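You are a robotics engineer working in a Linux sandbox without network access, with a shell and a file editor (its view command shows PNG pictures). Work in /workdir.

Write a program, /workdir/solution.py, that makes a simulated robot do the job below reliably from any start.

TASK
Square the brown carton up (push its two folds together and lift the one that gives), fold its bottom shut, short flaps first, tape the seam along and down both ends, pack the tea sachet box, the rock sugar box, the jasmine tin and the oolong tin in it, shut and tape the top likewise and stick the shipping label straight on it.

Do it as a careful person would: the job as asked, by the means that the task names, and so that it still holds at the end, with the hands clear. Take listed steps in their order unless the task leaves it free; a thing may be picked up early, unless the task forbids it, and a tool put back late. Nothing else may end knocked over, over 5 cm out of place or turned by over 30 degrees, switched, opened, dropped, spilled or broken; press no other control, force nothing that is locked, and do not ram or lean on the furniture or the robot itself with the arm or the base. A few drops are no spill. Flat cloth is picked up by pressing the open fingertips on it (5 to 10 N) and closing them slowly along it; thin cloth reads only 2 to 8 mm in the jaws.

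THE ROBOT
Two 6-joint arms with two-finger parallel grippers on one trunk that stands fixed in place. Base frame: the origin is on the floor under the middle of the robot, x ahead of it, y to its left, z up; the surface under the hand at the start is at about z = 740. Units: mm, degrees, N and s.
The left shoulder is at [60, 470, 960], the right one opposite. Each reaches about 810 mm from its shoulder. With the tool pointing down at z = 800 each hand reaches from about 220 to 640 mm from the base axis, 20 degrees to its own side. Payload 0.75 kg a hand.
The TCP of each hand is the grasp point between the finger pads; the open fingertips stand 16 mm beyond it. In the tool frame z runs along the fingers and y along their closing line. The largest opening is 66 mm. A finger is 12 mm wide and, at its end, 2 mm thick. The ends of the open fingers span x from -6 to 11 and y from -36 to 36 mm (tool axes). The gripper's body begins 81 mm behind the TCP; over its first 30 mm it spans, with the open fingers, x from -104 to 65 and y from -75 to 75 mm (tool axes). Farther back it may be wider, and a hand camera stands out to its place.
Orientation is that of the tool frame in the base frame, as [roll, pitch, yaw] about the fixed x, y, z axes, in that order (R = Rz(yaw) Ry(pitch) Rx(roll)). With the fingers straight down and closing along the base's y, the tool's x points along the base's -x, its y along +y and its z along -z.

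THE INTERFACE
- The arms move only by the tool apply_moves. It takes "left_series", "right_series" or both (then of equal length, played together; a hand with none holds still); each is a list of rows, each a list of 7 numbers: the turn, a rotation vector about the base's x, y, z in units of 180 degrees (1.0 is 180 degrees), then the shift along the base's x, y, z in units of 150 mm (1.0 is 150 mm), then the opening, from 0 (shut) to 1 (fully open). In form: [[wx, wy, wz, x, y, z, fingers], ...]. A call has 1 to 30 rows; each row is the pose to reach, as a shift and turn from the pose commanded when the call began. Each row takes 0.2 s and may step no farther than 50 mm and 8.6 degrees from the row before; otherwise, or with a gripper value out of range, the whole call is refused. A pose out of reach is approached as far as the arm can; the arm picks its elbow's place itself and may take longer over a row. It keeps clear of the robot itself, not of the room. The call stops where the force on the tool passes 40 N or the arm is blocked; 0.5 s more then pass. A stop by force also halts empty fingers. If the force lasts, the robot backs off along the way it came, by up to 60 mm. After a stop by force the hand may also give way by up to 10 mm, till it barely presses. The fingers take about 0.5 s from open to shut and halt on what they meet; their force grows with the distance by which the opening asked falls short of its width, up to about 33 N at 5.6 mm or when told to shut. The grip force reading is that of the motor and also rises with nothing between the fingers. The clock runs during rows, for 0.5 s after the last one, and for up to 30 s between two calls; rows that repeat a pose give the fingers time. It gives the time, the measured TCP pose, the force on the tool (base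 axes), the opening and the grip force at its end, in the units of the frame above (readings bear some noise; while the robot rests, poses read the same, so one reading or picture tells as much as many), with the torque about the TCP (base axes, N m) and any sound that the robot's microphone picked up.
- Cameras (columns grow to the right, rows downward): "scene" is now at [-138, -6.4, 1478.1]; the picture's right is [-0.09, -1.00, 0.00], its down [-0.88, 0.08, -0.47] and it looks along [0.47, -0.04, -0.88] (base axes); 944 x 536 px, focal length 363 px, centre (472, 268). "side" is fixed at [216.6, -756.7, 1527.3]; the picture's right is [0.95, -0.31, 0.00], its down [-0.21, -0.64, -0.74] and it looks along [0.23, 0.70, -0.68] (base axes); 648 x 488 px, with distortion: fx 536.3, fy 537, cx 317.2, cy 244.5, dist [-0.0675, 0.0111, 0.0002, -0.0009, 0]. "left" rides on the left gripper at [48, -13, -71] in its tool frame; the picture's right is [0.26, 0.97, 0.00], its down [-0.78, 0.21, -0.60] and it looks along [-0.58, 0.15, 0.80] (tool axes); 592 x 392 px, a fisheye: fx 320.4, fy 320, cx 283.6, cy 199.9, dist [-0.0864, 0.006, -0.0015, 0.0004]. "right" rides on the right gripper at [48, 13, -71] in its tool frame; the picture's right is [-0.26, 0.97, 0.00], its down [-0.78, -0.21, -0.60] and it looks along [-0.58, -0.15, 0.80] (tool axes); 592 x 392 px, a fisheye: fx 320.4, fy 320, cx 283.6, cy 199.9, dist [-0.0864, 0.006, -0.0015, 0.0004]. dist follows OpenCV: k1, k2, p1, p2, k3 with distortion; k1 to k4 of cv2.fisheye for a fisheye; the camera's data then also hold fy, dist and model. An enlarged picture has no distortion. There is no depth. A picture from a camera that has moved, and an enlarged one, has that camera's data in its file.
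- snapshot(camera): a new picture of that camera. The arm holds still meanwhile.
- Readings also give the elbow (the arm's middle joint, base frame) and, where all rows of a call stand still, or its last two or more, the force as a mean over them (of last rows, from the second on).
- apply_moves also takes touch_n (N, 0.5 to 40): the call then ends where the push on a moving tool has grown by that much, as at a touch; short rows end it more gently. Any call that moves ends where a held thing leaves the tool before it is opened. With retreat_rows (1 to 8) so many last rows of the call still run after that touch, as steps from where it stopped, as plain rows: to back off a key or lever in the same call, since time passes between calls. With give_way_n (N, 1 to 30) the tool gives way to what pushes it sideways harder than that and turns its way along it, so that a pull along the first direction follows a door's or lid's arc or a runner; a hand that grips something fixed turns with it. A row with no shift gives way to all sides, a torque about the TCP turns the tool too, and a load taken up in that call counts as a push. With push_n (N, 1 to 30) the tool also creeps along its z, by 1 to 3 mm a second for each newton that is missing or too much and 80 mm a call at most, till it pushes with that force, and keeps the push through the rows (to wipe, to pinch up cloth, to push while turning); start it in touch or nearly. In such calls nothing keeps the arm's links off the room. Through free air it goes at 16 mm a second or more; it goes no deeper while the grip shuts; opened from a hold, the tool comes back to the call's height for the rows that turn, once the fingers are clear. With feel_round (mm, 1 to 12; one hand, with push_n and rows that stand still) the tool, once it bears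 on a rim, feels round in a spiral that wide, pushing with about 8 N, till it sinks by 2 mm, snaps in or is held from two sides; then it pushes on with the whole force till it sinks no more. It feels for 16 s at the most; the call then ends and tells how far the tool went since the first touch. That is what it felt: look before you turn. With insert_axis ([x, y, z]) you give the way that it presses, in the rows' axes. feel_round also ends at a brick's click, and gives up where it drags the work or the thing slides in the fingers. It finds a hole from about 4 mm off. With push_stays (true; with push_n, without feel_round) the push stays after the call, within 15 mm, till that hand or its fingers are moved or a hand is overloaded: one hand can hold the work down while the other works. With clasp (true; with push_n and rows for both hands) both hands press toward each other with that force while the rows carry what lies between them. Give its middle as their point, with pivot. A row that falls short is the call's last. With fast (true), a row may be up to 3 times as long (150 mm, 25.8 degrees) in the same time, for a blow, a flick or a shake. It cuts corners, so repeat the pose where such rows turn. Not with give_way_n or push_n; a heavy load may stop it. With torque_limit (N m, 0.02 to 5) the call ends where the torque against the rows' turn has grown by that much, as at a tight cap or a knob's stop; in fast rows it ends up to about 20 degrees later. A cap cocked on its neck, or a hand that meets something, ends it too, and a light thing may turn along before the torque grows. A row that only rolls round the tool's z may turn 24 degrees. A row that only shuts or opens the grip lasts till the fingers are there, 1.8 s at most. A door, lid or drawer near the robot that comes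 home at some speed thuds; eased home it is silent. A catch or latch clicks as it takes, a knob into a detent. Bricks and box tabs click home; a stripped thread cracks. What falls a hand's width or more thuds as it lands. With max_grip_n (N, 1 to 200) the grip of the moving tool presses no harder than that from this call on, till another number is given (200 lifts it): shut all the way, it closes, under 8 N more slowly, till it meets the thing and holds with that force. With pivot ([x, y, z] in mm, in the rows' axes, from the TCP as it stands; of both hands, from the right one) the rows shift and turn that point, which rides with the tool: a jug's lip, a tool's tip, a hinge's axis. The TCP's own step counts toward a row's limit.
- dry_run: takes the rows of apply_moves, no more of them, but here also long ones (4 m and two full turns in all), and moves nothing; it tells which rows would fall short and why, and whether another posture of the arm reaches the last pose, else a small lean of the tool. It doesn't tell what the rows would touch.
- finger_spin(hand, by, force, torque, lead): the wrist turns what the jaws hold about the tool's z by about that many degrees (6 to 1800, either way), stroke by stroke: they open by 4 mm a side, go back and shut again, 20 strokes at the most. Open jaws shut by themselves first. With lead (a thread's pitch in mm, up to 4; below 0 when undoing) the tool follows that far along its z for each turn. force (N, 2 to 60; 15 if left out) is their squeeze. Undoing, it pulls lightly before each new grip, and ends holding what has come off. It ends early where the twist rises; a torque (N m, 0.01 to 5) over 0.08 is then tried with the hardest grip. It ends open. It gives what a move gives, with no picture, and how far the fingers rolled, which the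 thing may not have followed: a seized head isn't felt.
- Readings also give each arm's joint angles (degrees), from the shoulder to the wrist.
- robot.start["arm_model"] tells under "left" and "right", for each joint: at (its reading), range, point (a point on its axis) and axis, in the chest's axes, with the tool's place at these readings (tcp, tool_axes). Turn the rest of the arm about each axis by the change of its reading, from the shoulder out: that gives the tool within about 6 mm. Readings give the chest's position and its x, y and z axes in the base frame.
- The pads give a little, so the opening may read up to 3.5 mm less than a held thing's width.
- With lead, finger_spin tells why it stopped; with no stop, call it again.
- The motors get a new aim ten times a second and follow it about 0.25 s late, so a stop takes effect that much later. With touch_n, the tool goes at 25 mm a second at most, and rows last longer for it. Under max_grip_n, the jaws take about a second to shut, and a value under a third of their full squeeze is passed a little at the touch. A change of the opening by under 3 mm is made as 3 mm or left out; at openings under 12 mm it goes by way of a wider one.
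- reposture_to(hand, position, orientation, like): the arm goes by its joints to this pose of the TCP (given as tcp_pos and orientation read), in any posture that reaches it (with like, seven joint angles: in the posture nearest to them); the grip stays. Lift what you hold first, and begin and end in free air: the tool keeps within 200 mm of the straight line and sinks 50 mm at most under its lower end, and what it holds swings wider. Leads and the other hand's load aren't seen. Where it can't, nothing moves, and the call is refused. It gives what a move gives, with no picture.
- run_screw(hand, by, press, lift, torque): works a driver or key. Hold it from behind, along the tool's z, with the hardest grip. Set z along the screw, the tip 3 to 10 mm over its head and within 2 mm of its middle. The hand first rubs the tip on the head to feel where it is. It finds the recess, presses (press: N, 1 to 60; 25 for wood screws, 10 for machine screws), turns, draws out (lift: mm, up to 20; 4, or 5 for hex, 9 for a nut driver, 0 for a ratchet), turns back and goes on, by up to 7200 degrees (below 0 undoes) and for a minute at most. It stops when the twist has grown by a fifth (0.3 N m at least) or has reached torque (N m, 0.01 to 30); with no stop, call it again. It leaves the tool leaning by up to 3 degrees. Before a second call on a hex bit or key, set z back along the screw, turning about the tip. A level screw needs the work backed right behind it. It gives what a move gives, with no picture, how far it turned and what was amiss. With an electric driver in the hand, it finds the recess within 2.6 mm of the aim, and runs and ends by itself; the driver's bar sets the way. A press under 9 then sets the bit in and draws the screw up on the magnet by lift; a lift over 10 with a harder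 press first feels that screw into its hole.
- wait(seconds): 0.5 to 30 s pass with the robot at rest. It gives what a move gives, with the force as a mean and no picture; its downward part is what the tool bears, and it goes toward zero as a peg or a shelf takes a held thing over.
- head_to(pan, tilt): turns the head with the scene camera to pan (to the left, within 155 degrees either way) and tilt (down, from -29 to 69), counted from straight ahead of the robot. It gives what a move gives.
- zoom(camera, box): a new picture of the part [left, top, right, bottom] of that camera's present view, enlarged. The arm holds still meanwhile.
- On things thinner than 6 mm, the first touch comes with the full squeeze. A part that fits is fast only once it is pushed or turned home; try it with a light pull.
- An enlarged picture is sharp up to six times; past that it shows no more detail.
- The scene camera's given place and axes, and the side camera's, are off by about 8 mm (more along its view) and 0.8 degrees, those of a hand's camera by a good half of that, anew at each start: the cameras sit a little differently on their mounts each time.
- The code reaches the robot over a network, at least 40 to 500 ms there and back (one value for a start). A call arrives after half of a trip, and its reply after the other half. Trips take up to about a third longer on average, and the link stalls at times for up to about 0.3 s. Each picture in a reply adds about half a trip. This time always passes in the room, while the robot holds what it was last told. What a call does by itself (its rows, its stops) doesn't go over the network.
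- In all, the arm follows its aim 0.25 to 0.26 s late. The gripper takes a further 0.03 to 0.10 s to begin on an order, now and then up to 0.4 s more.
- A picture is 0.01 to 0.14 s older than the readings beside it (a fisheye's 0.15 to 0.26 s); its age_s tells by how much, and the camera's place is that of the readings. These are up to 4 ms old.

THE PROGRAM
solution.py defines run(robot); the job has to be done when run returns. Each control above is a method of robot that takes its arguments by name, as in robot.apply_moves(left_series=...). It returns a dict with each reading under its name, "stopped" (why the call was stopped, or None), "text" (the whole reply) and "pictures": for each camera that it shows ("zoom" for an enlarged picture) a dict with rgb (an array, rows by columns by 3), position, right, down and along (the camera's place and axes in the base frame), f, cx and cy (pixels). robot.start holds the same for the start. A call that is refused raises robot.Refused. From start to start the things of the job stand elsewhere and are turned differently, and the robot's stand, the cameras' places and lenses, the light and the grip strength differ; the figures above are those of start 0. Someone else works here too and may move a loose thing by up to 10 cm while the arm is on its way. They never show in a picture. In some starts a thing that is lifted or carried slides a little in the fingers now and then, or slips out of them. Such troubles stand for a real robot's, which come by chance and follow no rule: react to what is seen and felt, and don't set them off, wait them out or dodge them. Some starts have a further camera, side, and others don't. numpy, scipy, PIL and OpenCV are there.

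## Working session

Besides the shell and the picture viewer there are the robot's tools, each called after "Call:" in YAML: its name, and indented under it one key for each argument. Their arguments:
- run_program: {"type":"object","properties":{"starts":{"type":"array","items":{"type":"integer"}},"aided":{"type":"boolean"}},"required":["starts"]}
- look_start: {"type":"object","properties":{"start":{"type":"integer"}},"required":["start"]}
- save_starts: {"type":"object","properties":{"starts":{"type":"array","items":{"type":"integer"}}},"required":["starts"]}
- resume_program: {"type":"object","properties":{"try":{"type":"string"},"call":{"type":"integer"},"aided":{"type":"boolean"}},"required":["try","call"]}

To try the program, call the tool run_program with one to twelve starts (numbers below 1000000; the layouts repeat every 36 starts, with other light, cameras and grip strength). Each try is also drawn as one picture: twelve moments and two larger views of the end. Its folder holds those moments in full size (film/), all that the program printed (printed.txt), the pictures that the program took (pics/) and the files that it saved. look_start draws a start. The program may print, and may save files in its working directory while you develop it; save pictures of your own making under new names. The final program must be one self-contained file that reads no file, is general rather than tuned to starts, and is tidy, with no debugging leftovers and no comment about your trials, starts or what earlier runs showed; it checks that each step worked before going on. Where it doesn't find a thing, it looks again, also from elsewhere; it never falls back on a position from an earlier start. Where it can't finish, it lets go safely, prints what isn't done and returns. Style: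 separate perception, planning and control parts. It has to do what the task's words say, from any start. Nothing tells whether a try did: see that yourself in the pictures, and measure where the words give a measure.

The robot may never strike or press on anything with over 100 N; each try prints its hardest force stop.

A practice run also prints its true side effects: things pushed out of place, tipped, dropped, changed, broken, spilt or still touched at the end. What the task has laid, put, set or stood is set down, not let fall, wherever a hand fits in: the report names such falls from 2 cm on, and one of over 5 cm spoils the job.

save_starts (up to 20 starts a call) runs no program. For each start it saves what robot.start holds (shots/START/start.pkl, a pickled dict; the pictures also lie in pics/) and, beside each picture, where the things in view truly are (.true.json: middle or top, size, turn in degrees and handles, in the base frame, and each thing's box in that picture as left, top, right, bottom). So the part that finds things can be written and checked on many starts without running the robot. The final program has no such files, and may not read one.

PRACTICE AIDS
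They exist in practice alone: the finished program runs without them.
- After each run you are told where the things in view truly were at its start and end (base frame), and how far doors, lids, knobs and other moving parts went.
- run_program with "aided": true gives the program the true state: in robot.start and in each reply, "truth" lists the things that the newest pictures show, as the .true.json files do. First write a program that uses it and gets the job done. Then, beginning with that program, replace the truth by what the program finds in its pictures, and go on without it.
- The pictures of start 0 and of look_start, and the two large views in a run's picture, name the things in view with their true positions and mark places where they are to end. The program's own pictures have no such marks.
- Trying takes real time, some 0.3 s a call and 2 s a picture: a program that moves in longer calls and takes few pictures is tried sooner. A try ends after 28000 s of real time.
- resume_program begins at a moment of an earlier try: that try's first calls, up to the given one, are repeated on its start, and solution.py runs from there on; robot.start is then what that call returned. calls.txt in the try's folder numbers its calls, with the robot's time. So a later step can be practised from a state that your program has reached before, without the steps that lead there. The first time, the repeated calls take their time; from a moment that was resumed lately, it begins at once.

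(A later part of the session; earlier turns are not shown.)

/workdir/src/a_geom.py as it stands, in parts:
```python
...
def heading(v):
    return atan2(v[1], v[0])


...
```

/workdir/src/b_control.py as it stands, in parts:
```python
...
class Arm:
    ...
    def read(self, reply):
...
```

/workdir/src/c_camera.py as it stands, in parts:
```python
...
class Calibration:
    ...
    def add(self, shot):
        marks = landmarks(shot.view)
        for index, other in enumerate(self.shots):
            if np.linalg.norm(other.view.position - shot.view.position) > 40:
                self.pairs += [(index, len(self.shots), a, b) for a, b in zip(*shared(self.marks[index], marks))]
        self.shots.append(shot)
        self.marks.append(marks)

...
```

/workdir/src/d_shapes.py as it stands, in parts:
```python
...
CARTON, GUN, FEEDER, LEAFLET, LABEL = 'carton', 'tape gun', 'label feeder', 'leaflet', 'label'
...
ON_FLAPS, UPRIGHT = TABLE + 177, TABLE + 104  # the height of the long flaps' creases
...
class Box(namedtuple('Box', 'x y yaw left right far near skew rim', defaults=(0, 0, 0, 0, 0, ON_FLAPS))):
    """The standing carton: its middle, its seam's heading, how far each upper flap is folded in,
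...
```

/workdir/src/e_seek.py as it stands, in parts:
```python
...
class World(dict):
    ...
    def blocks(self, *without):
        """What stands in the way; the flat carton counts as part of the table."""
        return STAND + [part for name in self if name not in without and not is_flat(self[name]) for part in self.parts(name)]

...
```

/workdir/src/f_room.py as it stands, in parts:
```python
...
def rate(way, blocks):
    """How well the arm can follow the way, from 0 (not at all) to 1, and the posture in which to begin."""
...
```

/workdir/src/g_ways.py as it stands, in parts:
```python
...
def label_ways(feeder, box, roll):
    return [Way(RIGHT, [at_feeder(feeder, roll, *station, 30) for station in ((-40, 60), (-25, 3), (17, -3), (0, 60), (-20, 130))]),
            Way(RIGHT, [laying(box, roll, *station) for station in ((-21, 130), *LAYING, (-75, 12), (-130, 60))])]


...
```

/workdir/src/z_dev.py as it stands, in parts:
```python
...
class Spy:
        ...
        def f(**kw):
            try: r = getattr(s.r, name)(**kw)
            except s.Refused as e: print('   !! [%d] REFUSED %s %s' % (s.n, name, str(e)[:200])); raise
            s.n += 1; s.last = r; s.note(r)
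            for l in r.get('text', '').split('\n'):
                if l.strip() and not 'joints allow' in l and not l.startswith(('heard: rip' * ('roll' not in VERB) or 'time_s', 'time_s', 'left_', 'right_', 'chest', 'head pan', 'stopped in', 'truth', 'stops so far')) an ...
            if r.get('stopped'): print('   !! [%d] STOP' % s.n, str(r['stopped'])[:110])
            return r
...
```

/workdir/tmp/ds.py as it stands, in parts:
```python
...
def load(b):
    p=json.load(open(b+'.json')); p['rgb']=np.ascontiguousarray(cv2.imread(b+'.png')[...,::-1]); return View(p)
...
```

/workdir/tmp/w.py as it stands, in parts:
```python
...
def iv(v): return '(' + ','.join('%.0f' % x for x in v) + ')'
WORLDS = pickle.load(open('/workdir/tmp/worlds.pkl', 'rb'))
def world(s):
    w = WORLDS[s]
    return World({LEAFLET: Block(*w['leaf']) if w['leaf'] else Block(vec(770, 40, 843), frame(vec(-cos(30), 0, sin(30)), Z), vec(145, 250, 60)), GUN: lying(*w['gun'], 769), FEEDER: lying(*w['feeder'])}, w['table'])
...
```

```bash
cd /workdir && cat src/z_dev.py; cat tmp/w.py; cat mock.py
```

```text
# ---------------------------------------------------------------- dev harness
import sys, pickle, glob, json, os, time, traceback
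np.set_printoptions(precision=1, suppress=True, linewidth=200)
def iv(v): return '(' + ','.join('%.0f' % x for x in v) + ')'
class Spy:
    """wraps the robot: counts calls, keeps the truth"""
    def __init__(s, robot, n=0):
        s.r = robot; s.start = robot.start; s.Refused = robot.Refused; s.n = n; s.last = robot.start; s.truth = {}; s.fresh = set(); s.tf = (0, np.zeros(3)); s.note(robot.start)
    def note(s, r):
        if 'truth' in r:
            s.fresh = {t['name'] for t in r['truth']}; s.truth.update({t['name']: t for t in r['truth']})
    def __getattr__(s, name):
        def f(**kw):
            try: r = getattr(s.r, name)(**kw)
            except s.Refused as e: print('   !! [%d] REFUSED %s %s' % (s.n, name, str(e)[:200])); raise
            s.n += 1; s.last = r; s.note(r)
            for l in r.get('text', '').split('\n'):
                if l.strip() and not 'joints allow' in l and not l.startswith(('heard: rip' * ('roll' not in VERB) or 'time_s', 'time_s', 'left_', 'right_', 'chest', 'head pan', 'stopped in', 'truth', 'stops so far')) and name in ('apply_moves', 'wait'): print('   !! [%d]' % s.n, l[:200]) if l != 'heard: rip' else print('~', end='')
            if r.get('stopped'): print('   !! [%d] STOP' % s.n, str(r['stopped'])[:110])
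            return r
        return f
SPY = JOB = None
def angs():
    return ' '.join(sorted(''.join(w[0] for w in n.split()[2:]).upper() + ':%.0f' % t['now'] for n, t in SPY.truth.items() if 'now' in t and n in SPY.fresh and 'carton' in n))
def tf(p): return rot(Z, SPY.tf[0]) @ vec(*p) + SPY.tf[1]
TRUE = {GUN: 'red tape gun', FEEDER: 'shipping label', CARTON: 'brown carton'}
def versus(name, thing):
    t = SPY.truth.get(TRUE.get(name, name))
    if not t or TRUE.get(name, name) not in SPY.fresh: return angs() if name == CARTON else ''
    c, yaw = tf(t['centre']), t['yaw'] + SPY.tf[0]
    if isinstance(thing, Box):
        l = np.linalg.solve(np.column_stack([thing.along, thing.across, Z]), c - thing.at()); return 'err%s y%.1f %s' % (iv((l[0], l[1] - 76.75 * np.sign(l[1]))), wrap(yaw - thing.yaw, 180), angs())
    if isinstance(thing, Tube): return 'err%s y%.1f %s' % (iv(c[:2] - thing[:2]), wrap(yaw + 90 - thing.yaw), angs()[:14] if not is_flat(thing) else '')
    return 'err%s y%.0f t%d' % (iv((c - thing.p)[:2 if name == FEEDER else 3]), 0 if 'tin' in name else wrap(yaw - heading(thing.R[:, 0]), 90), t['tilt'])
def short(thing): return iv(thing) if isinstance(thing, (Box, Tube)) else iv(thing.p) + ('TIP' if abs(thing.R[2, 2]) < .9 else '')
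LASTFIT = [None]
_sound = sound
def sound(found, length):
    LASTFIT[0] = found; return _sound(found, length)
def fitq(): f = LASTFIT[0]; return '%.2f/%d' % (f.share, f.length) if f else '-'
VERB = set()
def wrapm(cls, name, after):
    old = getattr(cls, name)
    def new(self, *a, **k):
        r = old(self, *a, **k); after(self, r, *a, **k); return r
    new.__name__ = name; setattr(cls, name, new)
def _note(self, r, name, pictures, *a):
    v = versus(name, self.world[name]) if r else ''
    big = r and name != CARTON and v and max(abs(float(x)) for x in v[4:v.index(')')].split(',')) > 4
    if not r or big or name == CARTON or 'see' in VERB: print('  [%d] see %s %s %s n%d %s' % (SPY.n, name[:9], short(self.world[name]) if r else 'NONE', fitq(), len(pictures), v))
wrapm(Crew, 'note', _note)
def rep(m, tag='', hands=HANDS):
    if tag in ('roll', 'swing_gun'):
        k = m[RIGHT]; b = JOB.world[CARTON]; A = np.array([b.along, b.across, Z])
        return print('  [%d] %s at%s miss%s ff%.0f F%s w%.1f %s' % (SPY.n, tag[:4], iv(b._replace(skew=0).local(k.at(k.goal.point))), iv(A @ k.miss(k.goal.point)), np.linalg.norm(k.goal.force), iv(A @ k.force), k.opening, roller_truth()))
    print('  [%d] %s' % (SPY.n, tag) + ''.join(' | %s p%s miss%s r%.0f F%s w%.1f' % (h[0], iv(k.at(TIP)), iv(k.miss(k.goal.point)), np.linalg.norm(turn_of(k.goal.R @ k.R.T)), iv(k.force), k.opening) for h in hands for k in [m[h]]))
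def _move(self, r, ways, *a, **k):
    f = sys._getframe(2); names = []
    while f: names.append(f.f_code.co_name); f = f.f_back
    mine = [n for n in names if hasattr(Job, n)]
    if mine and mine[0] in VERB: rep(self, mine[0], list(ways))
wrapm(Motion, 'move', _move)
def true_gun():
    k = JOB.motion[RIGHT]; t = SPY.truth.get('red tape gun')
    if not t or 'red tape gun' not in SPY.fresh or RIGHT not in JOB.held: return None
    c = tf(t['centre']); d = unit(tf(t['handles'][0]) - c); R0 = k.R @ JOB.held[RIGHT][1].R
    def res(v):
        R = turned_by(v) @ R0; x = R[:, 0]
        return np.r_[(R @ unit(vec(-93.5, -17.8, 0)) - d) * 57 / 0.5, (np.degrees(np.arccos(R[2, 2])) - t['tilt']) / 0.35, wrap(heading(x) - t['yaw'] - SPY.tf[0]) * np.hypot(x[0], x[1]) / 0.35, v / 8]
    return Pose(c, turned_by(optimize.least_squares(res, np.zeros(3)).x) @ R0)
def true_box():
    b = JOB.world[CARTON]; t = SPY.truth['brown carton']; w = [v['now'] for n, v in SPY.truth.items() if n.endswith(('left wall', 'right wall')) and n in SPY.fresh]
    yaw = b.yaw + wrap(t['yaw'] + SPY.tf[0] - b.yaw, 180); b = b._replace(yaw=yaw, skew=w[0] - 90 if w else b.skew); c = tf(t['centre'])
    c = c - b.across * 76.75 * np.sign((c - b.at()) @ b.across); return b._replace(x=c[0], y=c[1])
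def roller_truth():
    g = true_gun()
    if g is None: return ''
    b = true_box(); l = np.linalg.solve(np.column_stack([b.along, b.across, Z]), g.at(*GUN_ROLLER) - b.at()); a = -g.R[:, 2]
    return 'TRUE %s g%.0f ax %.0f,%.0f' % (iv(l), atan2(-g.R[2, 0], -g.R[:, 0] @ b.along) % 360, wrap(heading(a) - heading(b.across)), np.degrees(np.arcsin(a[2])))
def _gauge(self, held):
    k = self.motion[RIGHT]; g = true_gun(); o = ''
    if g: o = 'true roller err%s turn%s' % (iv(k.R.T @ (g.at(*GUN_ROLLER) - k.at(held.at(*GUN_ROLLER)))), iv(k.R.T @ turn_of(g.R @ (k.R @ held.R).T)))
    print('  [%d] gauge p%s turn%s %s %s' % (SPY.n, iv(held.p - GUN_HELD.p), iv(turn_of(held.R @ GUN_HELD.R.T)), fitq(), o))
wrapm(Job, 'gauge_gun', _gauge)
_tape_shown = tape_shown
def tape_shown(picture, box, end):
    r = _tape_shown(picture, box, end); a = np.arange(-62, 63, 2)
    st = [(end * 113.5, up) for up in range(-90, 0, 2)] if end else [(x, 0) for x in range(-110, 111, 2)]
    v, = picture.sample(vec(*[[box.at(s, y, u) for y in a] for s, u in st]), 'tape'); t = v > np.median(v[:, np.abs(a) > 36], axis=1, keepdims=True) + 0.07; ok = t.sum(1) > 14
    print('  [%d] tape end %d: %s length %d, across %s' % (SPY.n, end, r, 2 * ok.sum(), iv([a[row].mean() for row in t[ok][::max(ok.sum() // 3, 1)]]))); savepic('tape%d_%d' % (SPY.n, end), picture.view); return r
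def _survey(self, r):
    P = [(vec(*(t[:2] if n == CARTON else t.p[:2])), vec(*SPY.truth[TRUE.get(n, n)]['centre'][:2])) for n, t in self.world.items() if TRUE.get(n, n) in SPY.truth and n != LEAFLET]
    if len(P) > 3:
        A, B = map(np.array, zip(*P)); a, b = A - A.mean(0), B - B.mean(0); th = atan2(np.sum(b[:, 0] * a[:, 1] - b[:, 1] * a[:, 0]), np.sum(a * b))
        SPY.tf = th, flat(A.mean(0) - rot(Z, th)[:2, :2] @ B.mean(0))
    c = self.sight.calibration; c.shots, c.marks, c.pairs = [], [], []
wrapm(Crew, 'survey', _survey)
_withdraw = Job.withdraw
def withdraw(self):
    e = sys.exc_info()[1]
    if e: print('  [%d] TROUBLE %s @ %s' % (SPY.n, str(e)[:100], ' '.join('%s:%d' % (f.name, f.lineno) for f in traceback.extract_tb(e.__traceback__) if hasattr(Job, f.name)))); rep(self.motion)
    _withdraw(self)
Job.withdraw = withdraw
def savepic(name, v): cv2.imwrite(name + '.png', v.rgb[..., ::-1])
class _Pk(pickle.Pickler):
    def persistent_id(s, o):
        if isinstance(o, Spy): return ('spy',)
        if isinstance(o, type) and globals().get(o.__name__) is o and o.__module__ == __name__: return ('cls', o.__name__)
    def reducer_override(s, o):
        c = type(o)
        if globals().get(c.__name__) is c and c.__module__ == __name__ and not isinstance(o, Spy):
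            if isinstance(o, tuple): return c, tuple(o)
            if isinstance(o, dict): return c, (dict(o), o.table)
            return object.__new__, (c,), o.__dict__
        return NotImplemented
class _Up(pickle.Unpickler):
    def persistent_load(s, i): return SPY if i[0] == 'spy' else globals()[i[1]]
def keep(index):
    _Pk(open('ck%d.pkl' % SPY.n, 'wb')).dump((JOB, index, SPY.truth, SPY.tf))
def begin(robot, src=None):
    global SPY, JOB
    sys.stdout = open('log.txt', 'w', buffering=1); SPY = Spy(robot, src[1] if src else 0); index = 0
    if src:
        fs = glob.glob('/workdir/runs/%03d_%s/ck%d.pkl' % (src[0], src[2] if len(src) > 2 else '*', src[1]))
        JOB, index, truth, SPY.tf = _Up(open(fs[0], 'rb')).load(); truth.update(SPY.truth); SPY.truth = truth
        c = JOB.world.get(CARTON)
        if isinstance(c, Box) and c.skew > 100: JOB.world[CARTON] = c._replace(skew=0, rim=c.skew)
    else: JOB = Job(SPY)
    return index
def play(robot, src=None, last=99, verb='', tries=4):
    VERB.update(verb.split()); first = begin(robot, src)
    for index, (name, step) in list(enumerate(JOB.steps()))[first:last + 1]:
        t0 = time.process_time()
        try: JOB.persist(step, tries)
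        except Trouble as e: print('GAVE UP', name, e); return False
        except Exception: traceback.print_exc(file=sys.stdout); return False
        keep(index + 1); print('== %d %s done, ck %d, t %.0f cpu %.0f' % (index, name, SPY.n, SPY.last.get('time_s', 0), time.process_time() - t0))
    return True
def sidepic(p, r=90, name=None):
    global SIDECAM
    if 'SIDECAM' not in globals(): SIDECAM = SPY.snapshot(camera='side')['pictures']['side']
    c = SIDECAM; d = p - vec(*c['position']); z = d @ vec(*c['along']); u, v = c['cx'] + c['f'] * (d @ vec(*c['right'])) / z, c['cy'] + c['f'] * (d @ vec(*c['down'])) / z; k = c['f'] * r / z
    rgb = SPY.zoom(camera='side', box=[u - k * 1.2, v - k, u + k * 1.2, v + k])['pictures']['zoom']['rgb']; cv2.imwrite((name or 'side%d' % SPY.n) + '.png', np.asarray(rgb)[..., ::-1])
import sys, glob, pickle, time, numpy as np
for f in sorted(glob.glob('/workdir/src/[a-y]_*.py')): exec(compile(open(f).read(), f, 'exec'))
np.set_printoptions(precision=0, suppress=True, linewidth=200)
def iv(v): return '(' + ','.join('%.0f' % x for x in v) + ')'
WORLDS = pickle.load(open('/workdir/tmp/worlds.pkl', 'rb'))
def world(s):
    w = WORLDS[s]
    return World({LEAFLET: Block(*w['leaf']) if w['leaf'] else Block(vec(770, 40, 843), frame(vec(-cos(30), 0, sin(30)), Z), vec(145, 250, 60)), GUN: lying(*w['gun'], 769), FEEDER: lying(*w['feeder'])}, w['table'])
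def why(way, blocks):
    out = []
    sp = Space(way.hand, blocks, load=way.load)
    for run, room in tracks(way.hand, way.goals):
        if run[0][0][4] * way.bend < 0: continue
        gaps = [sp.clearance(q, g.opening) for q, g in run]; k = int(np.argmin(gaps)); b = arm_balls(way.hand, run[k][0], run[k][1].opening, way.load)
        who = int(np.argmin([(p.distance(b[:, :3]) - b[:, 3]).min() for p in blocks]))
        out.append('room %.0f gap %.0f@%d/%d blk%d' % (room, gaps[k], k, len(run), who))
    return way.hand[0] + ': ' + (' | '.join(out) or 'no track')
"""kinematic dry run of the job with perfect perception: python3 mock.py starts(comma/all) [-v]"""
import sys, glob, pickle, time, traceback, numpy as np
for f in sorted(glob.glob('/workdir/src/[a-y]_*.py')): exec(compile(open(f).read(), f, 'exec'))
np.set_printoptions(precision=0, suppress=True, linewidth=200)
V = '-v' in sys.argv
def iv(v): return '(' + ','.join('%.0f' % x for x in v) + ')'
WORLDS = pickle.load(open('/workdir/tmp/worlds.pkl', 'rb'))
class Refused(Exception): pass
class Robot:
    Refused = Refused
    def __init__(s): s.start = pickle.load(open('/workdir/shots/0/start.pkl', 'rb')); s.rows = s.calls = 0
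    def __getattr__(s, name):
        def f(**kw):
            s.calls += 1; n = max([len(v) for k, v in kw.items() if k.endswith('_series')] or [0]); assert n <= 30; s.rows += n
            return {'stopped': None, 'text': 'heard: rip, snap'}
        return f
mv = Motion.move; JOB = None
def move(self, ways, step=28, turn=5.5, free=True, **k):
    plans = {h: self[h].plan(g) for h, g in self.cut(ways, step, turn).items()}
    for i in range(0, len(next(iter(plans.values()))), 3):
        B = {h: arm_balls(h, plans[h][i][1] if h in plans else self[h].q, plans[h][i][0].opening if h in plans else self[h].opening, JOB.loads.get(h, NO_BALLS)) for h in HANDS}
        gaps = {'arms': (np.linalg.norm(B[LEFT][:, None, :3] - B[RIGHT][:, :3], axis=2) - B[LEFT][:, 3:] - B[RIGHT][:, 3]).min()}
        A = np.vstack([B[h] for h in plans])
        for n, parts in (('stand', STAND), ('leaf', JOB.world.parts(LEAFLET)), ('feeder', JOB.world.parts(FEEDER))): gaps[n] = min((p.distance(A[:, :3]) - A[:, 3]).min() for p in parts)
        for n, g in gaps.items():
            if g < 0 and g < JOB.tight.get((JOB.now, n), 0) and (JOB.now, n) != ('label', 'feeder'): JOB.tight[JOB.now, n] = g
    mv(self, ways, step, turn, False, **k)
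    for h in ways:
        A = self[h]; A.p, A.R, A.q = A.goal.p, A.goal.R, A.plan_q; A.opening = A.goal.opening or 22
Motion.move = move
Motion.feel = lambda *a, **k: True
tape_shown = lambda *a: JOB.now == 'tape'
Sight.shot = Sight.picture = lambda *a: None
class Mock(Job):
    def survey(s):
        w = WORLDS[s.s]; s.park()
        s.world = World({LEAFLET: Block(*w['leaf']) if w['leaf'] else Block(vec(770, 40, 843), frame(vec(-cos(30), 0, sin(30)), Z), vec(145, 250, 60)), GUN: lying(*w['gun'], 769), FEEDER: lying(*w['feeder']), CARTON: Tube(*w['tube'], FLAT),
                         **{n: resting(GOODS[n], np.eye(3), *v) for n, v in w['goods'].items()}}, w['table'])
    def note(s, *a, **k): return True
    def close_pictures(s, *a): return [None]
    def wide_pictures(s): return []
    def inspect(s, *g, **k):
        if V and g: print('      carton', iv(g[0]))
        return Job.inspect(s, *g[:1], **k)
    def check_width(s, *a, **k): pass
    def gauge_gun(s): return s.held[RIGHT][1]
    def __getattr__(s, n): raise AttributeError(n)
    def put_down(s, hand, goal):
        n = s.held[hand][0]; Job.put_down(s, hand, goal)
        if V: print('      put', hand, n, iv(s.world[n].p))
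for n in dir(Job):
    if n.startswith('verify_'): setattr(Mock, n, lambda *a, **k: None)
for s in range(36) if sys.argv[1] == 'all' else map(int, sys.argv[1].split(',')):
    r = Robot(); JOB = job = Mock(r); job.s = s; job.tight = {}; job.world[FEEDER] = lying(900, 0, 0); t0 = time.time(); res = 'ok'
    for name, step in job.steps():
        job.now = step.__name__; t1 = time.time()
        try: step()
        except Trouble as e:
            tb = [f for f in traceback.extract_tb(e.__traceback__) if 'i_job' in f.filename]
            res = 'FAIL %s: %s @ %s' % (job.now, e, ' '.join('%s:%d' % (f.name, f.lineno) for f in tb)); break
        if V: print('  ', job.now, 'rows', r.rows, 'cpu %.1f' % (time.time() - t1))
    print(s, res, 'calls', r.calls, 'rows', r.rows, 'cpu %.0f' % (time.time() - t0), ' '.join('%s/%s:%.0f' % (*k, g) for k, g in job.tight.items()), flush=True)
```

```bash
cd /workdir && cat tmp/mock.txt; cat > tmp/t1.py <<'E'
exec(open('tmp/w.py').read())
for s in range(36):
    w = world(s); f = w[FEEDER]; out = []
    for roll in (1,-1):
        way = label_ways(f, Box(345,0,140,rim=UPRIGHT), roll)[0]
        out.append('%.2f' % rate(way, w.blocks(FEEDER))[0])
    print(s, iv(f.p), '%.0f' % heading(f.R[:,0]), out, 'gun', iv(w[GUN].p), '%.0f' % heading(w[GUN].R[:,0]), 'leaf', iv(w[LEAFLET].p), iv(w[LEAFLET].half), WORLDS[s]['leaf'] is not None)
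E
OMP_NUM_THREADS=1 python3 tmp/t1.py
```

```text
0 FAIL clear_table: there is no room for the arms @ clear_table:108 stow:90 calls 51 rows 521 cpu 5 
1 ok calls 624 rows 7250 cpu 64 shut_bottom/arms:-0 splay/arms:-8 shut_top/arms:-1 label/arms:-29
2 FAIL clear_table: the goods are still in the way @ clear_table:109 calls 160 rows 1624 cpu 37 
3 FAIL turn_over: there is no room for the arms @ turn_over:269 calls 241 rows 2764 cpu 28 shut_bottom/arms:-0
4 FAIL clear_table: there is no room for the arms @ clear_table:108 stow:90 calls 35 rows 353 cpu 4 
5 ok calls 636 rows 7653 cpu 63 shut_bottom/arms:-0 splay/arms:-8 shut_top/arms:-1 label/arms:-29
6 FAIL label: there is no room for the arms @ label:530 calls 616 rows 7497 cpu 54 shut_bottom/arms:-0 splay/arms:-8 shut_top/arms:-1
7 ok calls 601 rows 6947 cpu 62 shut_bottom/arms:-0 splay/arms:-8 shut_top/arms:-1 label/arms:-29
8 ok calls 583 rows 6828 cpu 50 shut_bottom/arms:-0 splay/arms:-8 shut_top/arms:-1 label/arms:-29
9 FAIL clear_table: there is no room for the arms @ clear_table:108 stow:90 calls 35 rows 357 cpu 3 
10 ok calls 599 rows 6934 cpu 53 shut_bottom/arms:-0 splay/arms:-8 shut_top/arms:-1 label/arms:-29
11 FAIL label: there is no room for the arms @ label:530 calls 551 rows 6500 cpu 54 shut_bottom/arms:-0 splay/arms:-8 shut_top/arms:-1
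12 ok calls 586 rows 6797 cpu 59 shut_bottom/arms:-0 splay/arms:-8 shut_top/arms:-1 label/arms:-29
13 FAIL clear_table: there is no room for the arms @ clear_table:108 stow:90 calls 49 rows 485 cpu 6 
14 FAIL clear_table: there is no room for the arms @ clear_table:108 stow:90 calls 49 rows 484 cpu 4 
15 FAIL clear_table: there is no room for the arms @ clear_table:108 stow:90 calls 51 rows 517 cpu 4 
16 ok calls 616 rows 7185 cpu 58 shut_bottom/arms:-0 splay/arms:-8 shut_top/arms:-1 label/arms:-29
17 FAIL clear_table: there is no room for the arms @ clear_table:108 stow:90 calls 34 rows 358 cpu 5 
18 FAIL square_up: there is no room for the arms @ square_up:116 drag_into_place:130 calls 101 rows 1314 cpu 20 
19 FAIL clear_table: there is no room for the arms @ clear_table:108 stow:90 calls 48 rows 475 cpu 6 
20 ok calls 598 rows 6911 cpu 49 shut_bottom/arms:-0 splay/arms:-8 shut_top/arms:-1 label/arms:-29
21 FAIL clear_table: there is no room for the arms @ clear_table:108 stow:90 calls 34 rows 343 cpu 2 
22 ok calls 600 rows 6996 cpu 46 shut_bottom/arms:-0 splay/arms:-8 shut_top/arms:-1 label/arms:-29
23 FAIL label: there is no room for the arms @ label:530 calls 548 rows 6560 cpu 46 shut_bottom/arms:-0 splay/arms:-8 shut_top/arms:-1
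24 ok calls 618 rows 7201 cpu 53 shut_bottom/arms:-0 splay/arms:-8 shut_top/arms:-1 label/arms:-29
25 ok calls 621 rows 7272 cpu 50 shut_bottom/arms:-0 splay/arms:-8 shut_top/arms:-1 label/arms:-29
26 FAIL tape: there is no room for the arms @ tape:440 bring_box:219 calls 450 rows 5515 cpu 47 shut_bottom/arms:-0 splay/arms:-8 shut_top/arms:-1
27 ok calls 585 rows 6884 cpu 50 shut_bottom/arms:-0 splay/arms:-8 shut_top/arms:-1 label/arms:-29
28 FAIL clear_table: there is no room for the arms @ clear_table:108 stow:90 calls 34 rows 338 cpu 3 
29 FAIL square_up: there is no room for the arms @ square_up:116 drag_into_place:130 calls 50 rows 493 cpu 8 
30 FAIL tape: there is no room for the arms @ tape:440 bring_box:219 calls 505 rows 6119 cpu 49 shut_bottom/arms:-0 splay/arms:-8 shut_top/arms:-1
31 ok calls 601 rows 6961 cpu 43 shut_bottom/arms:-0 splay/arms:-8 shut_top/arms:-1 label/arms:-29
32 FAIL label: there is no room for the arms @ label:530 calls 551 rows 6434 cpu 42 clear_table/leaf:-20 shut_bottom/arms:-0 splay/arms:-8 shut_top/arms:-1
33 ok calls 601 rows 7051 cpu 53 shut_bottom/arms:-0 splay/arms:-8 shut_top/arms:-1 label/arms:-29
34 ok calls 616 rows 7231 cpu 50 square_up/feeder:-9 shut_bottom/arms:-0 splay/arms:-8 shut_top/arms:-1 label/arms:-29
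35 FAIL label: there is no room for the arms @ label:530 calls 555 rows 6578 cpu 53 shut_bottom/arms:-0 splay/arms:-8 shut_top/arms:-1
0 (585,-450,740) 0 ['0.64', '0.64'] gun (440,-586,769) 9 leaf (770,40,843) (145,250,60) False
1 (607,-365,740) -2 ['1.00', '1.00'] gun (599,-564,769) 5 leaf (770,40,843) (145,250,60) False
2 (482,-483,740) -7 ['0.00', '0.00'] gun (343,-683,769) 2 leaf (766,-67,843) (145,261,60) True
3 (448,-278,740) -16 ['1.00', '1.00'] gun (430,-458,769) 5 leaf (770,40,843) (145,250,60) False
4 (635,-334,740) 15 ['0.91', '0.91'] gun (574,-520,769) -2 leaf (770,40,843) (145,250,60) False
5 (535,-300,740) 0 ['1.00', '1.00'] gun (430,-480,769) 5 leaf (770,40,843) (145,250,60) False
6 (568,-291,740) 4 ['1.00', '1.00'] gun (523,-473,769) -11 leaf (820,106,843) (145,255,60) True
7 (535,-350,740) 0 ['0.24', '0.24'] gun (414,-491,769) 10 leaf (767,21,843) (145,248,60) True
8 (559,-382,740) 5 ['0.22', '0.22'] gun (430,-562,769) 5 leaf (770,40,843) (145,250,60) False
9 (437,-340,740) 2 ['0.00', '0.00'] gun (430,-520,769) 5 leaf (770,40,843) (145,250,60) False
10 (640,-342,740) -17 ['1.00', '1.00'] gun (444,-506,769) 2 leaf (770,40,843) (145,250,60) False
11 (535,-250,740) 0 ['1.00', '1.00'] gun (414,-391,769) 10 leaf (771,105,843) (145,247,60) True
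12 (700,-229,740) 11 ['0.91', '0.91'] gun (430,-409,769) 5 leaf (770,40,843) (145,250,60) False
13 (571,-392,740) 2 ['0.52', '0.52'] gun (430,-572,769) 5 leaf (770,40,843) (145,250,60) False
14 (667,-346,740) -7 ['1.00', '1.00'] gun (430,-552,769) 15 leaf (770,40,843) (145,250,60) False
15 (667,-355,740) 3 ['1.00', '1.00'] gun (510,-532,769) -0 leaf (770,40,843) (145,250,60) False
16 (610,-308,740) 1 ['1.00', '1.00'] gun (440,-520,769) 16 leaf (868,96,843) (145,248,60) True
17 (585,-350,740) 0 ['1.00', '1.00'] gun (430,-530,769) 5 leaf (770,40,843) (145,250,60) False
18 (512,-322,740) 13 ['0.00', '0.00'] gun (496,-524,769) 7 leaf (776,104,843) (145,251,60) True
19 (585,-350,740) 0 ['1.00', '1.00'] gun (490,-502,769) 9 leaf (770,40,843) (145,250,60) False
20 (539,-332,740) -4 ['0.91', '0.91'] gun (442,-514,769) 18 leaf (749,-1,843) (145,258,60) True
21 (716,-330,740) 29 ['1.00', '1.00'] gun (430,-510,769) 5 leaf (770,40,843) (145,250,60) False
22 (656,-204,740) -13 ['1.00', '1.00'] gun (430,-384,769) 5 leaf (770,40,843) (145,250,60) False
23 (610,-208,740) -13 ['1.00', '1.00'] gun (430,-388,769) 5 leaf (770,40,843) (145,250,60) False
24 (476,-328,740) -16 ['1.00', '1.00'] gun (430,-508,769) 5 leaf (770,40,843) (145,250,60) False
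25 (585,-300,740) 0 ['1.00', '1.00'] gun (464,-430,769) 10 leaf (770,40,843) (145,250,60) False
26 (585,-196,740) 6 ['1.00', '1.00'] gun (430,-376,769) 5 leaf (770,40,843) (145,250,60) False
27 (642,-268,740) -16 ['1.00', '1.00'] gun (401,-436,769) 17 leaf (804,122,843) (145,250,60) True
28 (683,-345,740) -22 ['1.00', '1.00'] gun (444,-524,769) 12 leaf (770,40,843) (145,250,60) False
29 (711,-436,740) 10 ['0.21', '0.47'] gun (460,-551,769) 23 leaf (770,40,843) (145,250,60) False
30 (484,-384,740) 17 ['0.00', '0.00'] gun (474,-561,769) 3 leaf (659,-52,842) (145,248,60) True
31 (653,-323,740) -13 ['1.00', '1.00'] gun (429,-392,769) -9 leaf (770,40,843) (145,250,60) False
32 (439,-376,740) -1 ['0.00', '0.00'] gun (430,-556,769) 5 leaf (770,40,843) (145,250,60) False
33 (667,-467,740) -9 ['0.93', '1.00'] gun (462,-545,769) 7 leaf (770,40,843) (145,250,60) False
34 (597,-367,740) -25 ['1.00', '1.00'] gun (527,-556,769) -6 leaf (770,40,843) (145,250,60) False
35 (555,-220,740) -15 ['1.00', '1.00'] gun (416,-413,769) -4 leaf (770,199,843) (145,265,60) True
```

```bash
cd /workdir && cat src/e_seek.py
```

```text
# ======================================================================================
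# Perception: finding the things
# ======================================================================================

FREE = 60, 60, 40  # the spread of a position and a heading that are hardly known


def sound(found, length):
    return found is not None and found.share > 0.45 and found.length > length


def find_table(picture):
    """The outline of the table's top."""
    x, y = np.mgrid[200:900:10, -1000:800:10]
    white = picture.sample(np.stack([x, y, np.full(x.shape, TABLE)], axis=-1), 'white')[0] > 0.5
    labels = ndimage.label(ndimage.binary_opening(white, iterations=2))[0]
    top = labels == np.bincount(labels[labels > 0]).argmax()
    return cv2.convexHull(np.column_stack([x[top], y[top]]).astype(np.float32))


def find_leaflet(cloud):
    """The leaflet and the room behind it, from the landmarks that lie in one steep plane."""
    points = cloud[(np.abs(cloud - vec(700, 0, 900)) < vec(250, 600, 110)).all(axis=1)]
    if len(points) < 40:
        return None
    chance, face = np.random.default_rng(0), points[:0]
    for a, b, c in chance.choice(points, (200, 3)):
        normal = unit(np.cross(b - a, c - a) + 1e-9)
        near = points[np.abs((points - a) @ normal) < 5]
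        face = near if len(near) > len(face) and abs(normal[0]) > 0.6 else face
    if len(face) < 30:
        return None
    middle = face.mean(axis=0)
    normal = np.linalg.svd(face - middle, full_matrices=False)[2][2]
    R = frame(-normal * np.sign(normal[0]), Z)
    sides = np.percentile((face - middle) @ R[:, 1], (1, 99))
    middle += R[:, 1] * sides.mean() + R[:, 0] * (TABLE + 133 - middle[2]) / R[2, 0] - R[:, 2] * 60
    return Block(middle, R, vec(145, max(430 - np.ptp(sides) / 2, 215), 60))


def find_good(kind, pictures, spots, floor, screens, guess=None):
    """One of the goods, near its guessed place or else at one of the spots; floor(point) is what it may rest on."""
    def tried(attitude, spot, yaws):
        def shape(values):
            return [resting(kind, attitude, *values)]
        starts = [(*spot[:2], yaw, floor(spot)) for yaw in yaws]
        found = best_fit(shape, starts, (*FREE, 1), pictures, 20, screens)
        return found, shape(found.values)[0]

    if guess is not None:
        ahead = guess.R[:, np.abs(guess.R[2, :2]).argmin()]
        found, good = tried(rot(Z, -heading(ahead)) @ guess.R, guess.p, [heading(ahead)])
        if sound(found, 120) and found.share > 0.6:
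            return good
    options = []
    for spot in spots:
        for rank, attitude in enumerate(attitudes(kind)):
            found, good = tried(attitude, spot, [0] if kind.round and not rank else range(0, 180, 30))
            if sound(found, 70):
                options.append((merit(found) * (0.65 if rank else 1), good))
    return max(options, key=lambda option: option[0])[1] if options else None


def from_guess(shape, guess, starts, spread, pictures, screens, reach=30):
    """The fit from the guess if that is a good one, else the best one from the starts."""
    fits = [fit(shape, guess, spread, pictures, (20, 12, 8, 5, 4, 3), screens)] if guess is not None else []
    if starts and not (fits and fits[0].share > 0.7):
        fits.append(best_fit(shape, starts, spread, pictures, reach, screens))
    return max(fits, key=merit, default=None)


def find_pose(parts, height, pictures, guess, spots, screens):
    """The pose of a thing of these parts that lies at this height; its first part may be at one of the spots."""
    found = from_guess(lambda values: placed(lying(*values, height), parts),
                       guess and (*guess.p[:2], heading(guess.R[:, 0])), around(spots, parts[0].p), FREE, pictures, screens)
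    return lying(*found.values, height) if sound(found, 250) else None


def around(spots, point):
    """Starts for a fit, with any heading, that put a thing's point at one of the spots."""
    return [(*(spot - rot(Z, yaw) @ point)[:2], yaw) for spot in spots for yaw in range(0, 360, 30)]


def find_tube(pictures, guess, spots, screens, loose):
    """The lying carton; loose is how uncertain its opening is."""
    if guess is None:
        starts = [(*start, FLAT) for start in around(spots, vec(0, -75, 0))]
    else:
        openings = [guess.opened] if loose < 12 else [FLAT, 20, 45, 65, 85]
        starts = [(*place, guess.yaw, opened) for opened in openings
                  for place in [guess[:2]] + [(spot + guess.left * 75 * cos(opened))[:2] for spot in spots]]
    found = from_guess(lambda values: Tube(*values).blocks(), guess, starts, (*FREE, loose), pictures, screens, 40)
    if found is not None and found.values[3] < 12:
        found = fit(lambda values: Tube(*values, FLAT).blocks(), found.values[:3], FREE, pictures, (12, 6, 4, 3), screens)
    return Tube(*[*found.values, FLAT][:4]) if sound(found, 400) else None


def flap_evidence(box, side, pictures, screens):
    """How well the outline of one flap matches the pictures."""
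    blocks, total = box.blocks(), 0
    for picture in pictures:
        line = outline(blocks, picture.view.position, screens, only=4 + side)
        if line is not None and len(line.part):
            _, clear, in_view = edges_near(line, blocks, picture, 4)
            total += np.sum((clear - 0.45) * in_view * (line.own[:, 0] > -0.8))
    return total


def find_box(pictures, guess, spots, screens, loose):
    """The standing carton, near the guess or at one of the spots; loose is how uncertain each flap is."""
    def shape(values):
        return Box(*values, guess.rim).blocks()

    def flaps_sought(box):
        for side in np.flatnonzero(loose > 12):
            angles = np.arange(-2, 2.01, 7 / loose[side]) * loose[side] + guess.flaps[side]
            options = [box._replace(**{box._fields[3 + side]: angle}) for angle in angles if -100 < angle < 125]
            box = max(options, key=lambda option: flap_evidence(option, side, pictures, screens)
                      - ((option.flaps[side] - guess.flaps[side]) / loose[side]) ** 2)
        return box

    loose = np.broadcast_to(vec(*np.atleast_1d(loose)), 4)
    shear = 5 if guess.rim == ON_FLAPS and min(guess.left, guess.right) < 45 else 1.5
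    starts = [(*spot[:2], guess.yaw + turn, *guess[3:-1]) for spot in spots for turn in range(-60, 61, 30)]
    found = from_guess(shape, guess[:-1], starts, (*FREE, *np.minimum(loose, 12), shear), pictures, screens)
    if loose.max() > 12:
        box = flaps_sought(Box(*found.values, guess.rim))
        found = fit(shape, box[:-1], (*FREE, *np.minimum(loose, 8), shear), pictures, (12, 8, 5, 4, 3), screens)
    return Box(*found.values, guess.rim) if sound(found, 350) else None


def find_gun_in_hand(pictures, tool, guess, screens):
    """The gun's pose in the axes of the tool that holds it."""
    def held(values):
        turn = turned_by(values[3:])
        return Pose(turn @ guess.p + values[:3], turn @ guess.R)

    found = max((fit(lambda values: placed(tool.place(held(values)), GUN_PARTS), (0, 0, 0, 0, swing, 0),
                     (8, 1, 8, 4, 9, 2), pictures, (24, 16, 10, 6, 4, 3), screens) for swing in (0, -12, 12)), key=merit)
    return held(found.values) if sound(found, 200) else None


def tape_shown(picture, box, end):
    """Whether the picture shows tape down an end of the carton (1 or -1), or all along its seam (0)."""
    stations = [(end * (LONG + BOARD) / 2, up) for up in range(-28, -11, 4)] if end else [(x, 0) for x in range(-96, 97, 8)]
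    across = np.arange(-62, 63, 4)
    look, = picture.sample(vec(*[[box.at(along, y, up) for y in across] for along, up in stations]), 'tape')
    tape = look > np.median(look[:, np.abs(across) > 36], axis=1, keepdims=True) + 0.07
    return np.mean(tape.sum(axis=1) > 7 if end else tape[:, np.abs(across) == 6].all(axis=1)) > 0.75


class Sight:
    """Takes pictures and corrects them by the calibration."""

    def __init__(self, motion):
        self.motion = motion
        self.calibration = Calibration()
        self.whites = {}
        self.overview = None

    def shot(self, hand=None):
        camera = hand or 'scene'
        self.motion.rest(0.5)
        view = View(self.motion.call('snapshot', camera=camera)['pictures'][camera])
        if hand is None:
            self.overview = Shot(view, None, None)
            return self.overview
        return Shot(view, hand, self.motion[hand].q - self.motion[hand].offsets)

    def enlarged(self, point, half):
        """The head camera's picture of what lies within half of the point."""
        view = self.calibration.corrected(self.overview)
        middle, radius = view.project(point), view.focal * half / np.linalg.norm(point - view.position)
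        box = np.r_[np.clip(middle - radius, 0, view.size - 20), np.clip(middle + radius, 20, view.size)]
        reply = self.motion.call('zoom', camera='scene', box=box.astype(int).tolist())
        return Shot(View(reply['pictures']['zoom']), None, None)

    def balance(self):
        """Takes each camera's white from how the table looked to it."""
        for hand in (None, *HANDS):
            colours = [table_colour(self.calibration.corrected(shot)) for shot in self.calibration.shots if shot.hand == hand]
            self.whites[hand] = np.median([colour for colour in colours if colour is not None], axis=0)

    def picture(self, shot):
        return Picture(self.calibration.corrected(shot), self.whites[shot.hand])

    def pictures(self, point, half, hands=()):
        return [self.picture(shot) for shot in (*map(self.shot, hands), self.enlarged(point, half))]


class World(dict):
    """Where the things that lie about were last seen, by their names."""

    def __init__(self, things, table=None):
        super().__init__(things)
        self.table = table

    def parts(self, name):
        if name == CARTON:
            return self[name].blocks()
        return placed(self[name], {GUN: GUN_PARTS, FEEDER: FEEDER_PARTS}[name]) if name in (GUN, FEEDER) else [self[name]]

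    def blocks(self, *without):
        """What stands in the way; the flat carton counts as part of the table."""
        return STAND + [part for name in self if name not in without and not is_flat(self[name]) for part in self.parts(name)]

    def corners(self, name):
        return np.vstack([part.corners() for part in self.parts(name)])

    def inland(self, point):
        """How far a point lies from the table's edges."""
        return cv2.pointPolygonTest(self.table, (float(point[0]), float(point[1])), True)

    def in_box(self, point):
        box = self.get(CARTON)
        return isinstance(box, Box) and (np.abs(box.local(point)[:2]) < vec(LONG, SHORT) / 2).all()

    def floor(self, point):
        """The height of what a thing at this point would rest on."""
        carton = self.get(CARTON)
        if is_flat(carton) and (np.abs(carton.pose().inverse().at(*point)) < vec(185, np.inf, 125)).all():
            return TABLE + 2 * BOARD
        return FLOOR if self.in_box(point) else TABLE

    def spots(self, name, pictures, paint, height, least):
        """Up to three places on the table that show this paint and aren't taken by the gun."""
        taken = self.parts(GUN) if GUN in self and name != GUN else []
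        found = []
        for spot in (spot for picture in pictures for spot in picture.patches(paint, TABLE + height, least)):
            if (spot[0] > 100 and self.inland(vec(max(spot[0], 300), spot[1])) > -20
                    and all(part.distance(spot) > 25 for part in taken)
                    and all(np.linalg.norm(spot - other) > 30 for other in found)):
                found.append(spot)
        return found[:3]

    def seek(self, name, pictures, loose):
        """The thing as the pictures show it, or None; loose is how uncertain the carton's folds are."""
        guess, screens = self.get(name), self.blocks(name)
        if name in GOODS:
            spots = self.spots(name, pictures, GOODS[name].paint, 25, 400)
            return find_good(GOODS[name], pictures, spots, self.floor, screens, guess)
        if name == GUN:
            spots = self.spots(name, pictures, 'orange', 40, 2500)
            return find_pose(GUN_PARTS, TABLE + GUN_HEIGHT, pictures, guess, spots, screens)
        if name == FEEDER:
            return find_pose(FEEDER_PARTS, TABLE, pictures, guess, self.spots(name, pictures, 'dark', 50, 3000), screens)
        height = self.corners(name)[:, 2].mean() - TABLE if guess else BOARD
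        spots = self.spots(name, pictures[-1:], 'card', height, 12000)[:1]
        return (find_box if isinstance(guess, Box) else find_tube)(pictures, guess, spots, screens, loose)
```

```bash
cd /workdir && ls runs/077*/ runs/077*/film | head -40; cat runs/077*/log.txt | cut -c1-200 | tail -30; python3 - <<'E'
import json,glob
for s in (0,1,3):
    names=set()
    for f in glob.glob(f'shots/{s}/pics/*.true.json'):
        d=json.load(open(f))
        d = d if isinstance(d,list) else d.get('things', d)
        for t in d:
            if t['name'] not in names and 'carton' not in t['name']: print(s, {k:v for k,v in t.items() if k!='box'})
            names.add(t['name'])
E
```

```text
runs/077_start31/:
a0.json
a0.png
a1.json
a1.png
a2.json
a2.png
a3.json
a3.png
calls.txt
ck557.pkl
ck574.pkl
film
film.png
lf.json
lf.png
log.txt
pics
printed.txt
r0.json
r0.png
r1.json
r1.png
solution.py

runs/077_start31/film:
00_990s.png
01_1043s.png
02_1052s.png
03_1075s.png
04_1077s.png
05_1079s.png
06_1082s.png
07_1083s.png
08_1098s.png
09_1103s.png
10_1108s.png
11_1108s.png
[546] over tip (-21,-35,75) w0.0 F (5,3,-1) L (89,163,68) (-0,-1,-0) label (11,-33,50) y-2 t38 [864.0, 928.0] 
[548] down tip (-20,-37,55) w0.0 F (1,0,1) L (89,163,68) (1,-1,0) label (12,-35,30) y-1 t36 [845.0, 907.0] 
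[550] down tip (-28,-36,41) w0.0 F (-4,-2,1) L (89,163,68) (1,0,0) label (9,-35,23) y-1 t27 [845.0, 893.0] 
[552] down tip (-33,-37,27) w0.0 F (-4,-3,1) L (89,163,68) (-1,-0,0) label (5,-36,16) y-1 t18 [845.0, 880.0] 
[554] down tip (-38,-37,13) w0.0 F (-5,-2,1) L (89,163,68) (0,-1,-0) label (2,-36,9) y-1 t4 [845.0, 865.0] 
[556] down tip (-39,-36,8) w0.2 F (-7,-3,7) L (89,163,68) (0,-0,-1) label (1,-35,6) y-1 t1 [845.0, 860.0] 
== checkpoint 557 
[561] pressed tip (-40,-35,8) w0.2 F (-4,-3,6) L (40,-37,3) (-3,2,20) label (1,-34,6) y-1 t0 [845.0, 860.0] 
[563] wiped tip (-45,-34,8) w0.2 F (-2,-5,6) L (-5,-39,3) (-8,11,16) label (-5,-34,6) y-1 t0 [845.0, 860.0] 
[565] open tip (-45,-34,11) w10.1 F (5,3,-2) L (-6,-39,3) (-6,8,15) label (-5,-33,6) y-1 t0 [845.0, 859.0] 
[567] back tip (-75,-37,11) w10.1 F (-4,-2,0) L (-6,-39,3) (-6,6,14) label (-7,-33,1) y-1 t0 [844.0, 849.0] 
[569] away tip (-130,-37,58) w10.1 F (-2,-0,-0) L (-6,-39,3) (-6,6,16) label (-7,-33,1) y-1 t0 [844.0, 849.0] 
[571] wiped tip (-131,-37,59) w10.1 F (-1,0,-1) L (-52,-35,16) (1,-2,-1) label (-49,-31,0) y0 t0 [845.0, 847.0] 
[573] end tip (-131,-37,59) w10.1 F (-1,-0,-1) L (58,84,138) (2,-5,0) label (-49,-31,0) y0 t0 [845.0, 847.0] 
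== checkpoint 574 
0 {'name': 'tea sachet box', 'centre': [507.0, 210.0, 761.0], 'size': [110.0, 55.0, 42.0], 'yaw': 70.0, 'tilt': 0, 'foot_top_z': [740.0, 782.0]}
0 {'name': 'rock sugar box', 'centre': [637.0, 204.0, 758.0], 'size': [95.0, 50.0, 36.0], 'yaw': 159.0, 'tilt': 0, 'foot_top_z': [740.0, 776.0]}
0 {'name': 'jasmine tin', 'centre': [385.0, 105.0, 761.0], 'size': [55.0, 55.0, 42.0], 'yaw': -63.0, 'tilt': 0, 'foot_top_z': [740.0, 782.0]}
0 {'name': 'oolong tin', 'centre': [354.0, 281.0, 761.0], 'size': [55.0, 55.0, 42.0], 'yaw': 170.0, 'tilt': 0, 'foot_top_z': [740.0, 782.0]}
0 {'name': 'shipping label', 'centre': [585.0, -450.0, 815.0], 'size': [76.0, 114.0, 0.0], 'yaw': -90.0, 'tilt': 0, 'foot_top_z': [814.0, 816.0]}
1 {'name': 'tea sachet box', 'centre': [382.0, 298.0, 761.0], 'size': [110.0, 55.0, 42.0], 'yaw': -78.0, 'tilt': 0, 'foot_top_z': [740.0, 782.0]}
1 {'name': 'rock sugar box', 'centre': [451.0, 140.0, 758.0], 'size': [95.0, 50.0, 36.0], 'yaw': 25.0, 'tilt': 0, 'foot_top_z': [740.0, 776.0]}
1 {'name': 'jasmine tin', 'centre': [330.0, 136.0, 761.0], 'size': [55.0, 55.0, 42.0], 'yaw': -40.0, 'tilt': 0, 'foot_top_z': [740.0, 782.0]}
1 {'name': 'oolong tin', 'centre': [567.0, 283.0, 761.0], 'size': [55.0, 55.0, 42.0], 'yaw': -58.0, 'tilt': 0, 'foot_top_z': [740.0, 782.0]}
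1 {'name': 'shipping label', 'centre': [607.0, -365.0, 815.0], 'size': [76.0, 114.0, 0.0], 'yaw': -92.0, 'tilt': 0, 'foot_top_z': [814.0, 816.0]}
3 {'name': 'tea sachet box', 'centre': [399.0, 291.0, 761.0], 'size': [110.0, 55.0, 42.0], 'yaw': 100.0, 'tilt': 0, 'foot_top_z': [740.0, 782.0]}
3 {'name': 'rock sugar box', 'centre': [520.0, 213.0, 758.0], 'size': [95.0, 50.0, 36.0], 'yaw': -178.0, 'tilt': 0, 'foot_top_z': [740.0, 776.0]}
3 {'name': 'jasmine tin', 'centre': [311.0, 281.0, 761.0], 'size': [55.0, 55.0, 42.0], 'yaw': 99.0, 'tilt': 0, 'foot_top_z': [740.0, 782.0]}
3 {'name': 'oolong tin', 'centre': [509.0, 311.0, 761.0], 'size': [55.0, 55.0, 42.0], 'yaw': 68.0, 'tilt': 0, 'foot_top_z': [740.0, 782.0]}
3 {'name': 'shipping label', 'centre': [448.0, -278.0, 815.0], 'size': [76.0, 114.0, 0.0], 'yaw': -106.0, 'tilt': 0, 'foot_top_z': [814.0, 816.0]}
```

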